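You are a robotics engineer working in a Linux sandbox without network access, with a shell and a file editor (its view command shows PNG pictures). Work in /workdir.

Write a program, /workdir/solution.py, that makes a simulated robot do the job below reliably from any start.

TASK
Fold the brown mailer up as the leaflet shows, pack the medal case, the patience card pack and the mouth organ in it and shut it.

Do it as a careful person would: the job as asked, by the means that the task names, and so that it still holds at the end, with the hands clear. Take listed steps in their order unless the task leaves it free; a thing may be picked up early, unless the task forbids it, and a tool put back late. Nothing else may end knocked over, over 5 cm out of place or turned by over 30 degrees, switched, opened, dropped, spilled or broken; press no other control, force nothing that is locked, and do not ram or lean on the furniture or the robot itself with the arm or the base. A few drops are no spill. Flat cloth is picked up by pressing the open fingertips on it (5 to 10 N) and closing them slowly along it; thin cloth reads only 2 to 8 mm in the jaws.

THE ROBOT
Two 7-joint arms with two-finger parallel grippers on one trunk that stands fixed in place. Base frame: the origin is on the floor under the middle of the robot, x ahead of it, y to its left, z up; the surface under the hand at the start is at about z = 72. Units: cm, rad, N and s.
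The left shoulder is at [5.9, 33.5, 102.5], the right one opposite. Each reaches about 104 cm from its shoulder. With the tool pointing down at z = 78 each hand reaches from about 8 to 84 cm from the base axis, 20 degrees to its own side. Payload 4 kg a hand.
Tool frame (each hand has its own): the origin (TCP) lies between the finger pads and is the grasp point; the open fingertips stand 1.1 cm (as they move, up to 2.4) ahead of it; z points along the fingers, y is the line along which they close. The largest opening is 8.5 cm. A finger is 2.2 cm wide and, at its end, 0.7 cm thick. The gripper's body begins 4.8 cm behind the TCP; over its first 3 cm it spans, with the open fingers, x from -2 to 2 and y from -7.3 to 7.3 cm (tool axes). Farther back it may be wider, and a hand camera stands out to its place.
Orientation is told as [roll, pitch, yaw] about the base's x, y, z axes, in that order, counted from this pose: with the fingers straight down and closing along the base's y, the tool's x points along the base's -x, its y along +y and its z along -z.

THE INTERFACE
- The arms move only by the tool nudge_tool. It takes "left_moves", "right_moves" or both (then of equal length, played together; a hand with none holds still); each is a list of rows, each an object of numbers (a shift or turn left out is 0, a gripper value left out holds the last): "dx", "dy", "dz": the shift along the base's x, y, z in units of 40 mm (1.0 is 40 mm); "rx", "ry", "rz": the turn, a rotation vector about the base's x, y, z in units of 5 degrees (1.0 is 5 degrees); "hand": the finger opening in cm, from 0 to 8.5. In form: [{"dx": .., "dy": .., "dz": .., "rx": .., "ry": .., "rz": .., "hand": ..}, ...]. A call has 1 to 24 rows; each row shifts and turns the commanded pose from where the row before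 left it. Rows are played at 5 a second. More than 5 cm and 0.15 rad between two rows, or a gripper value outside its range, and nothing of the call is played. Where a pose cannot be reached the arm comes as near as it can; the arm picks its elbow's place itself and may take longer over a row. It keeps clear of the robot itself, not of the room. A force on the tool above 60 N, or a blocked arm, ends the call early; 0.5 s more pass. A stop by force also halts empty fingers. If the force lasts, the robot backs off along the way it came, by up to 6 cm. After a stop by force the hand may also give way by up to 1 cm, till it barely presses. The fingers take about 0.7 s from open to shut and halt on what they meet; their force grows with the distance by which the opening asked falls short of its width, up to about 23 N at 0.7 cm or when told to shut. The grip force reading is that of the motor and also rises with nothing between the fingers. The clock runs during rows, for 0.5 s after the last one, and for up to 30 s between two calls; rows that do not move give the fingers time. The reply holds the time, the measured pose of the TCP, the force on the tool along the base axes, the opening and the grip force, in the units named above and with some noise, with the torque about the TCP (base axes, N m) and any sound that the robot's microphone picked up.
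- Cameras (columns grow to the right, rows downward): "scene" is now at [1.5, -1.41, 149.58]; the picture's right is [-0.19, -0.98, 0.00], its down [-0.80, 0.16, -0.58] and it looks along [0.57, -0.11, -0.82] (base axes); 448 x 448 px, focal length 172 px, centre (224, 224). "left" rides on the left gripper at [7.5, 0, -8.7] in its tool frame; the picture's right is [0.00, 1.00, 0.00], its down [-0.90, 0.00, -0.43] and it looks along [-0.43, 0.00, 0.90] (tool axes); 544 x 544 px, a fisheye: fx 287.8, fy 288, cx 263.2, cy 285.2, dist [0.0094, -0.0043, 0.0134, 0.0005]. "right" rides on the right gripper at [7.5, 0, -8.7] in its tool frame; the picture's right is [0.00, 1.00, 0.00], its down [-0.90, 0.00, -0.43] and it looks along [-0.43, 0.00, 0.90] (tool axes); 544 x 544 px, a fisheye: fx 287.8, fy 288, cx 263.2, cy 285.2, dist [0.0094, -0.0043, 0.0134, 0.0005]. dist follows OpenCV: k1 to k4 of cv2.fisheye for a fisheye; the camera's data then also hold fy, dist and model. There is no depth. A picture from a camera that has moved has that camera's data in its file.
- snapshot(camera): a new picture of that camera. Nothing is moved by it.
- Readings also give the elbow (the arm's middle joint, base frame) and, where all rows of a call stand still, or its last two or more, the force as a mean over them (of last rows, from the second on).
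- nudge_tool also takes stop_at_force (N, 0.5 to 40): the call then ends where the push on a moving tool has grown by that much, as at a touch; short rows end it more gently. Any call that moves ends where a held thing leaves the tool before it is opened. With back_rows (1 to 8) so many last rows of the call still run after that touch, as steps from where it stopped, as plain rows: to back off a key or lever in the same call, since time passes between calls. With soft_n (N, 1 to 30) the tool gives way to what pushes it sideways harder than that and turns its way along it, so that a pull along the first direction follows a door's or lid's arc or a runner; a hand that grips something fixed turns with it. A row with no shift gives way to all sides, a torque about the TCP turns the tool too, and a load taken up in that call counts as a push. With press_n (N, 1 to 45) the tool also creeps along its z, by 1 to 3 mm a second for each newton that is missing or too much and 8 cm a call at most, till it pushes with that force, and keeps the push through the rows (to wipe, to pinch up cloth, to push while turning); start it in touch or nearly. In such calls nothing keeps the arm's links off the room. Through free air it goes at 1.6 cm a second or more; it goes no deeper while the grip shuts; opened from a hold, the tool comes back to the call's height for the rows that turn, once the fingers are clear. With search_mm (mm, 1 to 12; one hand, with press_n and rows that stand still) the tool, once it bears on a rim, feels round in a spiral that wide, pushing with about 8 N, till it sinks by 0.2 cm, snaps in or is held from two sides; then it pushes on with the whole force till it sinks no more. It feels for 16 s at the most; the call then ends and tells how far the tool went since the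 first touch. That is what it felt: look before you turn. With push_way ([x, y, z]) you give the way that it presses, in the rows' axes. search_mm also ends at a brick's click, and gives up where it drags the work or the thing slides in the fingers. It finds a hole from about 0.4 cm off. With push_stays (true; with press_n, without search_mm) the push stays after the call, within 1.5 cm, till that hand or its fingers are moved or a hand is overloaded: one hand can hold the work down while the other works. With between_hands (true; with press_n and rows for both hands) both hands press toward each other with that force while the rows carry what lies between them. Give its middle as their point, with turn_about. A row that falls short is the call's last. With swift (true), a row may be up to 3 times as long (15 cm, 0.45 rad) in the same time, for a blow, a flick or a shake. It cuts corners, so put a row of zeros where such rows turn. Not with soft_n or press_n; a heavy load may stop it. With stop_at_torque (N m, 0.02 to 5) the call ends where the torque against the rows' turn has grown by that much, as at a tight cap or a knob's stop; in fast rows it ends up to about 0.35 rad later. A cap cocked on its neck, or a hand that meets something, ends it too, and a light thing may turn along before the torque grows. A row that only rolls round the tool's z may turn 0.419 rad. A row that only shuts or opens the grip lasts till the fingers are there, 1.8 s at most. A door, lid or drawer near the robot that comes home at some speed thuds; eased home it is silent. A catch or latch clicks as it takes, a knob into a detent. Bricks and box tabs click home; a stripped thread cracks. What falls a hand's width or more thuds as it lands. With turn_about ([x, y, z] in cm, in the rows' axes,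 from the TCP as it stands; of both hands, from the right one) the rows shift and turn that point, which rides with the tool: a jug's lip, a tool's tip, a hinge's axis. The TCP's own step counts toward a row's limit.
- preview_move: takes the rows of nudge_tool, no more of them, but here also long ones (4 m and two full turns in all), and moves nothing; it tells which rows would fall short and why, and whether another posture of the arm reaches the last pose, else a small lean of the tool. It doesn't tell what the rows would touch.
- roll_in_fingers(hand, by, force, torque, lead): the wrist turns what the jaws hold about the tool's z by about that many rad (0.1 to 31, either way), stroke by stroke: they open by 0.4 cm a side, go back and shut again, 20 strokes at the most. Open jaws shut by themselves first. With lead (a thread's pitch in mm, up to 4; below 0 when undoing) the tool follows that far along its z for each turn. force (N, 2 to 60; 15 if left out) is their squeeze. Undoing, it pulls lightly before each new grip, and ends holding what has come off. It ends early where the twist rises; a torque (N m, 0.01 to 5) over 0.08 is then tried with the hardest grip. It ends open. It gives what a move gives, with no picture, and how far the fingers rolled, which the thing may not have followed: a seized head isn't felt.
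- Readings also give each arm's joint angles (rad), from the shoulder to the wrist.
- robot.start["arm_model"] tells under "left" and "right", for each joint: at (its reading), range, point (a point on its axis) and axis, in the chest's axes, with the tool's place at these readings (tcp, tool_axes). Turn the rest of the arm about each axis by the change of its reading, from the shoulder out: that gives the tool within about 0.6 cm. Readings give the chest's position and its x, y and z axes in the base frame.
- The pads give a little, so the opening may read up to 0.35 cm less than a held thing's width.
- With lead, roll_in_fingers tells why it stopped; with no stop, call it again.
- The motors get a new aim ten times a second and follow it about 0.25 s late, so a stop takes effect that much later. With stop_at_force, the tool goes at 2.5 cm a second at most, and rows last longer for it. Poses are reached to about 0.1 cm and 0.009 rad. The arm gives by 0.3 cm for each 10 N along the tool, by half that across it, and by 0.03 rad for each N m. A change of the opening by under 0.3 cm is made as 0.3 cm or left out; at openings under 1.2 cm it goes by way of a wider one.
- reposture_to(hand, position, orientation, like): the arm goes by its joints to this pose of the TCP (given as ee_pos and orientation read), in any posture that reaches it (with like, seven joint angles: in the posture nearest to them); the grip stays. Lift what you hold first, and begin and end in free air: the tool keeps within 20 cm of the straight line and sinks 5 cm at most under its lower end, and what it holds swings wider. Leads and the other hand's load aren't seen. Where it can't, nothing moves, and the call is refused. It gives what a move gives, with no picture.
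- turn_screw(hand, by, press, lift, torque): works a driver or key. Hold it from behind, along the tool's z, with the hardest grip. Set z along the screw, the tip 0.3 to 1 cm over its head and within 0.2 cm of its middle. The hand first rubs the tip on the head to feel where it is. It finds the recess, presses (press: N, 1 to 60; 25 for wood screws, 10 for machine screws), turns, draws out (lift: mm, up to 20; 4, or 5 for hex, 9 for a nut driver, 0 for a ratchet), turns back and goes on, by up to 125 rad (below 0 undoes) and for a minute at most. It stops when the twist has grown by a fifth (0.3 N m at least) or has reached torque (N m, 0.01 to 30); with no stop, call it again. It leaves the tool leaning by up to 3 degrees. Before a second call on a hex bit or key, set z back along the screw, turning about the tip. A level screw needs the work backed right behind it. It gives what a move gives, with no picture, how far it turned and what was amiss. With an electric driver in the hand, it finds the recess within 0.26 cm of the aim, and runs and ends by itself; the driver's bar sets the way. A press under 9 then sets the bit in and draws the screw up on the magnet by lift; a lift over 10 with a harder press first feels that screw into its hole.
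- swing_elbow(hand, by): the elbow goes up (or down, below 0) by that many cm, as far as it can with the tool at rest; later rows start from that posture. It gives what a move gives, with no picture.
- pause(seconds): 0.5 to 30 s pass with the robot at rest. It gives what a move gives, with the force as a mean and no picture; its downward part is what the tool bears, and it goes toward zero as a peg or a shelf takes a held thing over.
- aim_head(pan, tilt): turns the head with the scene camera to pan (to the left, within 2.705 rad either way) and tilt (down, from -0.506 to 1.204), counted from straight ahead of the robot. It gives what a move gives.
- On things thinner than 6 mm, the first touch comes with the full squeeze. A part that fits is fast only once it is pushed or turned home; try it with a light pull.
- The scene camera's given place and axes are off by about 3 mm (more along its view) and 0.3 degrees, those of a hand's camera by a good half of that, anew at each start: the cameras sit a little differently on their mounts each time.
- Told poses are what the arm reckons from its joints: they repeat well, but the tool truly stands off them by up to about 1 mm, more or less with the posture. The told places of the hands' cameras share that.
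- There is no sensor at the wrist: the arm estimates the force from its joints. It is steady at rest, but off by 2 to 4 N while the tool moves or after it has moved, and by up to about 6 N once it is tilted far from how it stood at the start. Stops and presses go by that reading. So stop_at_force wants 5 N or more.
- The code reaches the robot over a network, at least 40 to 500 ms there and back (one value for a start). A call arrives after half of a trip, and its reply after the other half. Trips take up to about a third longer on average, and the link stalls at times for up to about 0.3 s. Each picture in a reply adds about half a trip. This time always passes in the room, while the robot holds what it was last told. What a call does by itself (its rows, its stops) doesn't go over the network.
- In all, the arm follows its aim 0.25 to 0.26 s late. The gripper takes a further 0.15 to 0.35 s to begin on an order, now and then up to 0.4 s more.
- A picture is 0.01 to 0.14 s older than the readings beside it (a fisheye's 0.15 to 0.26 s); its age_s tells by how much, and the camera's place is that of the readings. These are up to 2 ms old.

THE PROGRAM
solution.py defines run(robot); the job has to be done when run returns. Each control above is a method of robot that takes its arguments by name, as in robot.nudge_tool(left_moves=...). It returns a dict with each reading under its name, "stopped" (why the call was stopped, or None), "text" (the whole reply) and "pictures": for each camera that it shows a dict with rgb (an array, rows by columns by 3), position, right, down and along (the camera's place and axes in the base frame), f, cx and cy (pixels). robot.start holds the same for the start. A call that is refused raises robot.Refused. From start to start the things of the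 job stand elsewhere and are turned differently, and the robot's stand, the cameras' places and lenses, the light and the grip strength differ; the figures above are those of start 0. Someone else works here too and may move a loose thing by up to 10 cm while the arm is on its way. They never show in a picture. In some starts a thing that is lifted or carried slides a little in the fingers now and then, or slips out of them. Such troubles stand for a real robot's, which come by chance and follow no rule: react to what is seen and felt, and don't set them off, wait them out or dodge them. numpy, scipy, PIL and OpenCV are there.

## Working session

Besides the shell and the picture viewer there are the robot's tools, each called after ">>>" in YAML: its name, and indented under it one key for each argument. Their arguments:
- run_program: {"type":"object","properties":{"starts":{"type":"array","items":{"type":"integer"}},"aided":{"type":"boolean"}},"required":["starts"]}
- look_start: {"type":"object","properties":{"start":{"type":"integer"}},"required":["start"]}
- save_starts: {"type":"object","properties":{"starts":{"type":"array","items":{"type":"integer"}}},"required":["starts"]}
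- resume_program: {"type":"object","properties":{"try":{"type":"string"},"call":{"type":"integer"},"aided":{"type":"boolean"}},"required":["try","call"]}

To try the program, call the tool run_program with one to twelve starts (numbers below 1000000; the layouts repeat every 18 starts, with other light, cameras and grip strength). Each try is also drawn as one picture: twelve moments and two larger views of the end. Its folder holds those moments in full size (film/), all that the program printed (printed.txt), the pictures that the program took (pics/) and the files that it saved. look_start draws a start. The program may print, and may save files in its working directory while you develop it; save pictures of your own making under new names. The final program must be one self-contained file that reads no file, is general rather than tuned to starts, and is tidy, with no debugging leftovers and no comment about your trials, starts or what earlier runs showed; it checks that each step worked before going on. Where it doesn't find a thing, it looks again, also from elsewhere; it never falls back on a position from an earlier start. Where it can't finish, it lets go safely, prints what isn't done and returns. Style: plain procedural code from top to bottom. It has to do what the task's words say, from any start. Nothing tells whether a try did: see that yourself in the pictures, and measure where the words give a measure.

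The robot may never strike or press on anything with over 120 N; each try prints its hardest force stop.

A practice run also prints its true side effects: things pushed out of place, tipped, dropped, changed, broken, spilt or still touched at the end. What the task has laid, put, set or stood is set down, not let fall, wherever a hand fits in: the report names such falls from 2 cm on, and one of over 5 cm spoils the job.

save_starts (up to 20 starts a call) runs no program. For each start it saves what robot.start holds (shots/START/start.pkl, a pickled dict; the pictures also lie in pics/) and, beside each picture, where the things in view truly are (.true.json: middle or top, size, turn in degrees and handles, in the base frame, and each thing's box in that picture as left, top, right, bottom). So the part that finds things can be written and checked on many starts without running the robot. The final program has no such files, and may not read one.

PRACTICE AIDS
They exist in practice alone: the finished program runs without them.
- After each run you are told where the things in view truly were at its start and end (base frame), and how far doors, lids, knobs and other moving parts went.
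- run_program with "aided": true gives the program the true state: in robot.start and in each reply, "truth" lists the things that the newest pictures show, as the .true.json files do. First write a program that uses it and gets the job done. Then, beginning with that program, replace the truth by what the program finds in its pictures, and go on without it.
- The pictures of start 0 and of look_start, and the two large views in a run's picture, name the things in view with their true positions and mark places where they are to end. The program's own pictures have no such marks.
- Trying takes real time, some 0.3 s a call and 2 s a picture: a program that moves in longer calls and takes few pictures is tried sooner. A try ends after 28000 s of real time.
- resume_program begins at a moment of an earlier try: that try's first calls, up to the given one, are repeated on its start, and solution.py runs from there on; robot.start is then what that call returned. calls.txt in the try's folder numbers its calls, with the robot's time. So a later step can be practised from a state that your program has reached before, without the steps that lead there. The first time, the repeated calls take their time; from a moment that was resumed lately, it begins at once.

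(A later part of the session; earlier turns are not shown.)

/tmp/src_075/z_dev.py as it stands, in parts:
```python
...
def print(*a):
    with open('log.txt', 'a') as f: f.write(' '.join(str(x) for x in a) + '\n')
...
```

View /tmp/in_081.png

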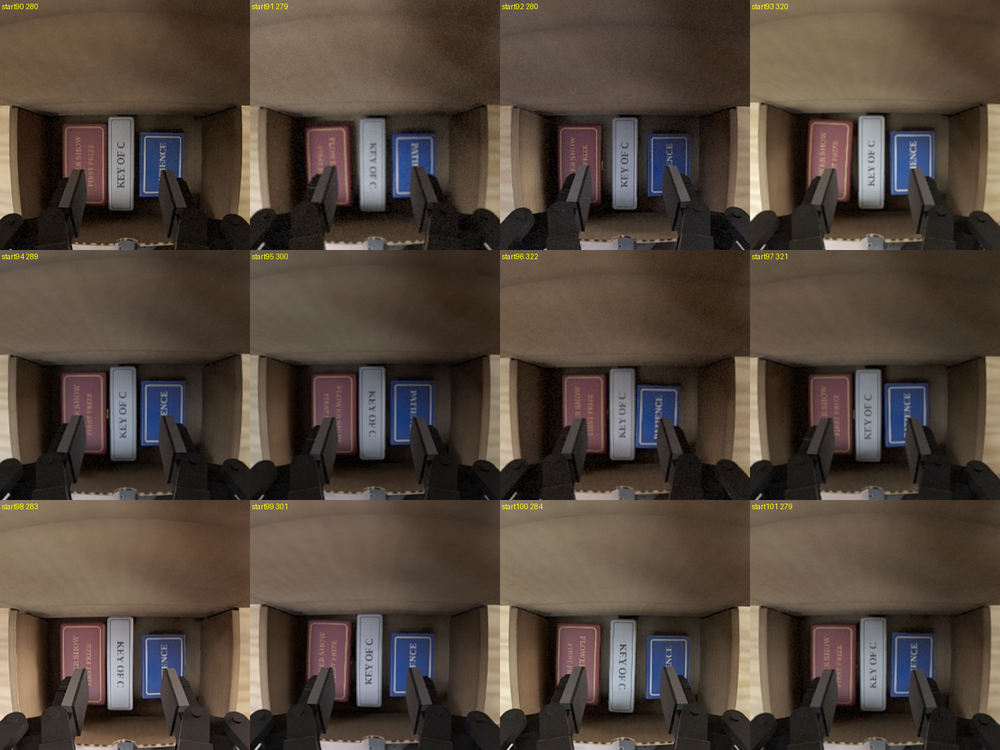

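View /tmp/end_081.png

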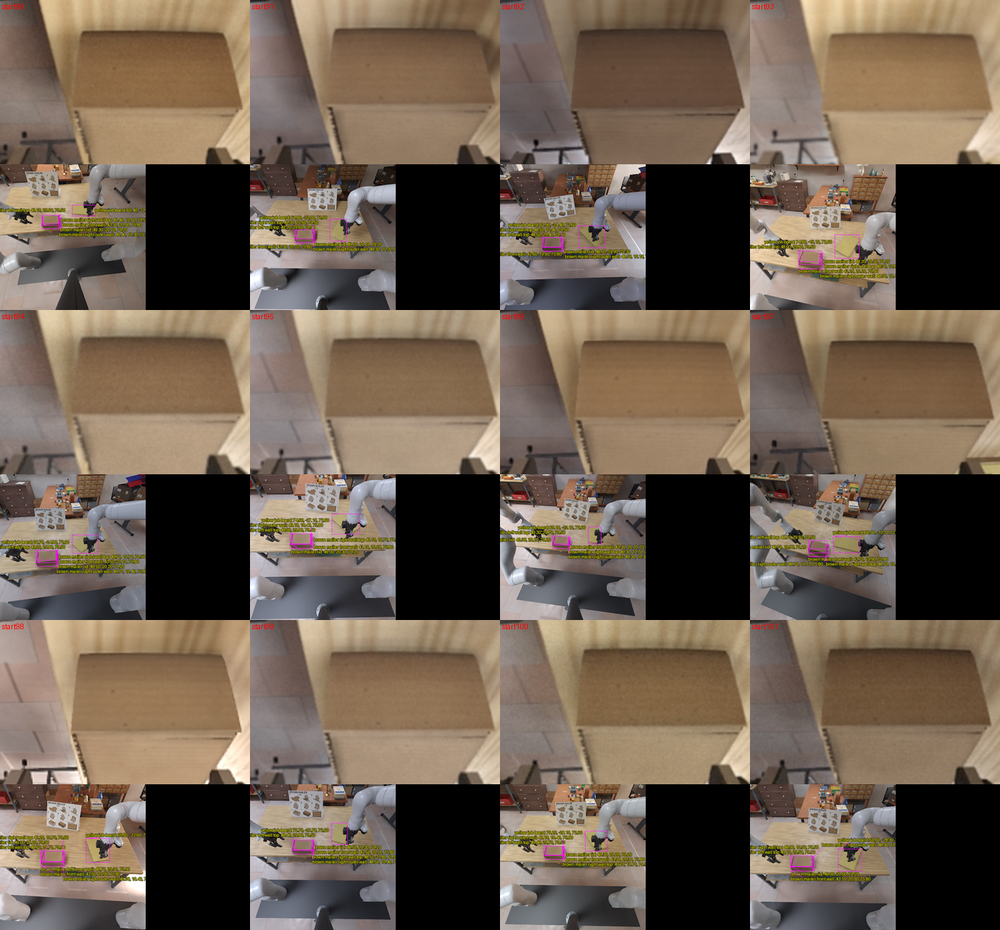

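```bash
cd /workdir && cmp solution.py dev/final_076.py && echo "identical to tested version" && python3 -c "import ast;ast.parse(open('solution.py').read());print('parses')" && wc -l solution.py && grep -nE "open\(|truth|imwrite|\.save\(|pickle" solution.py || echo "no file access / truth use"
```

```text
identical to tested version
parses
1245 solution.py
no file access / truth use
```

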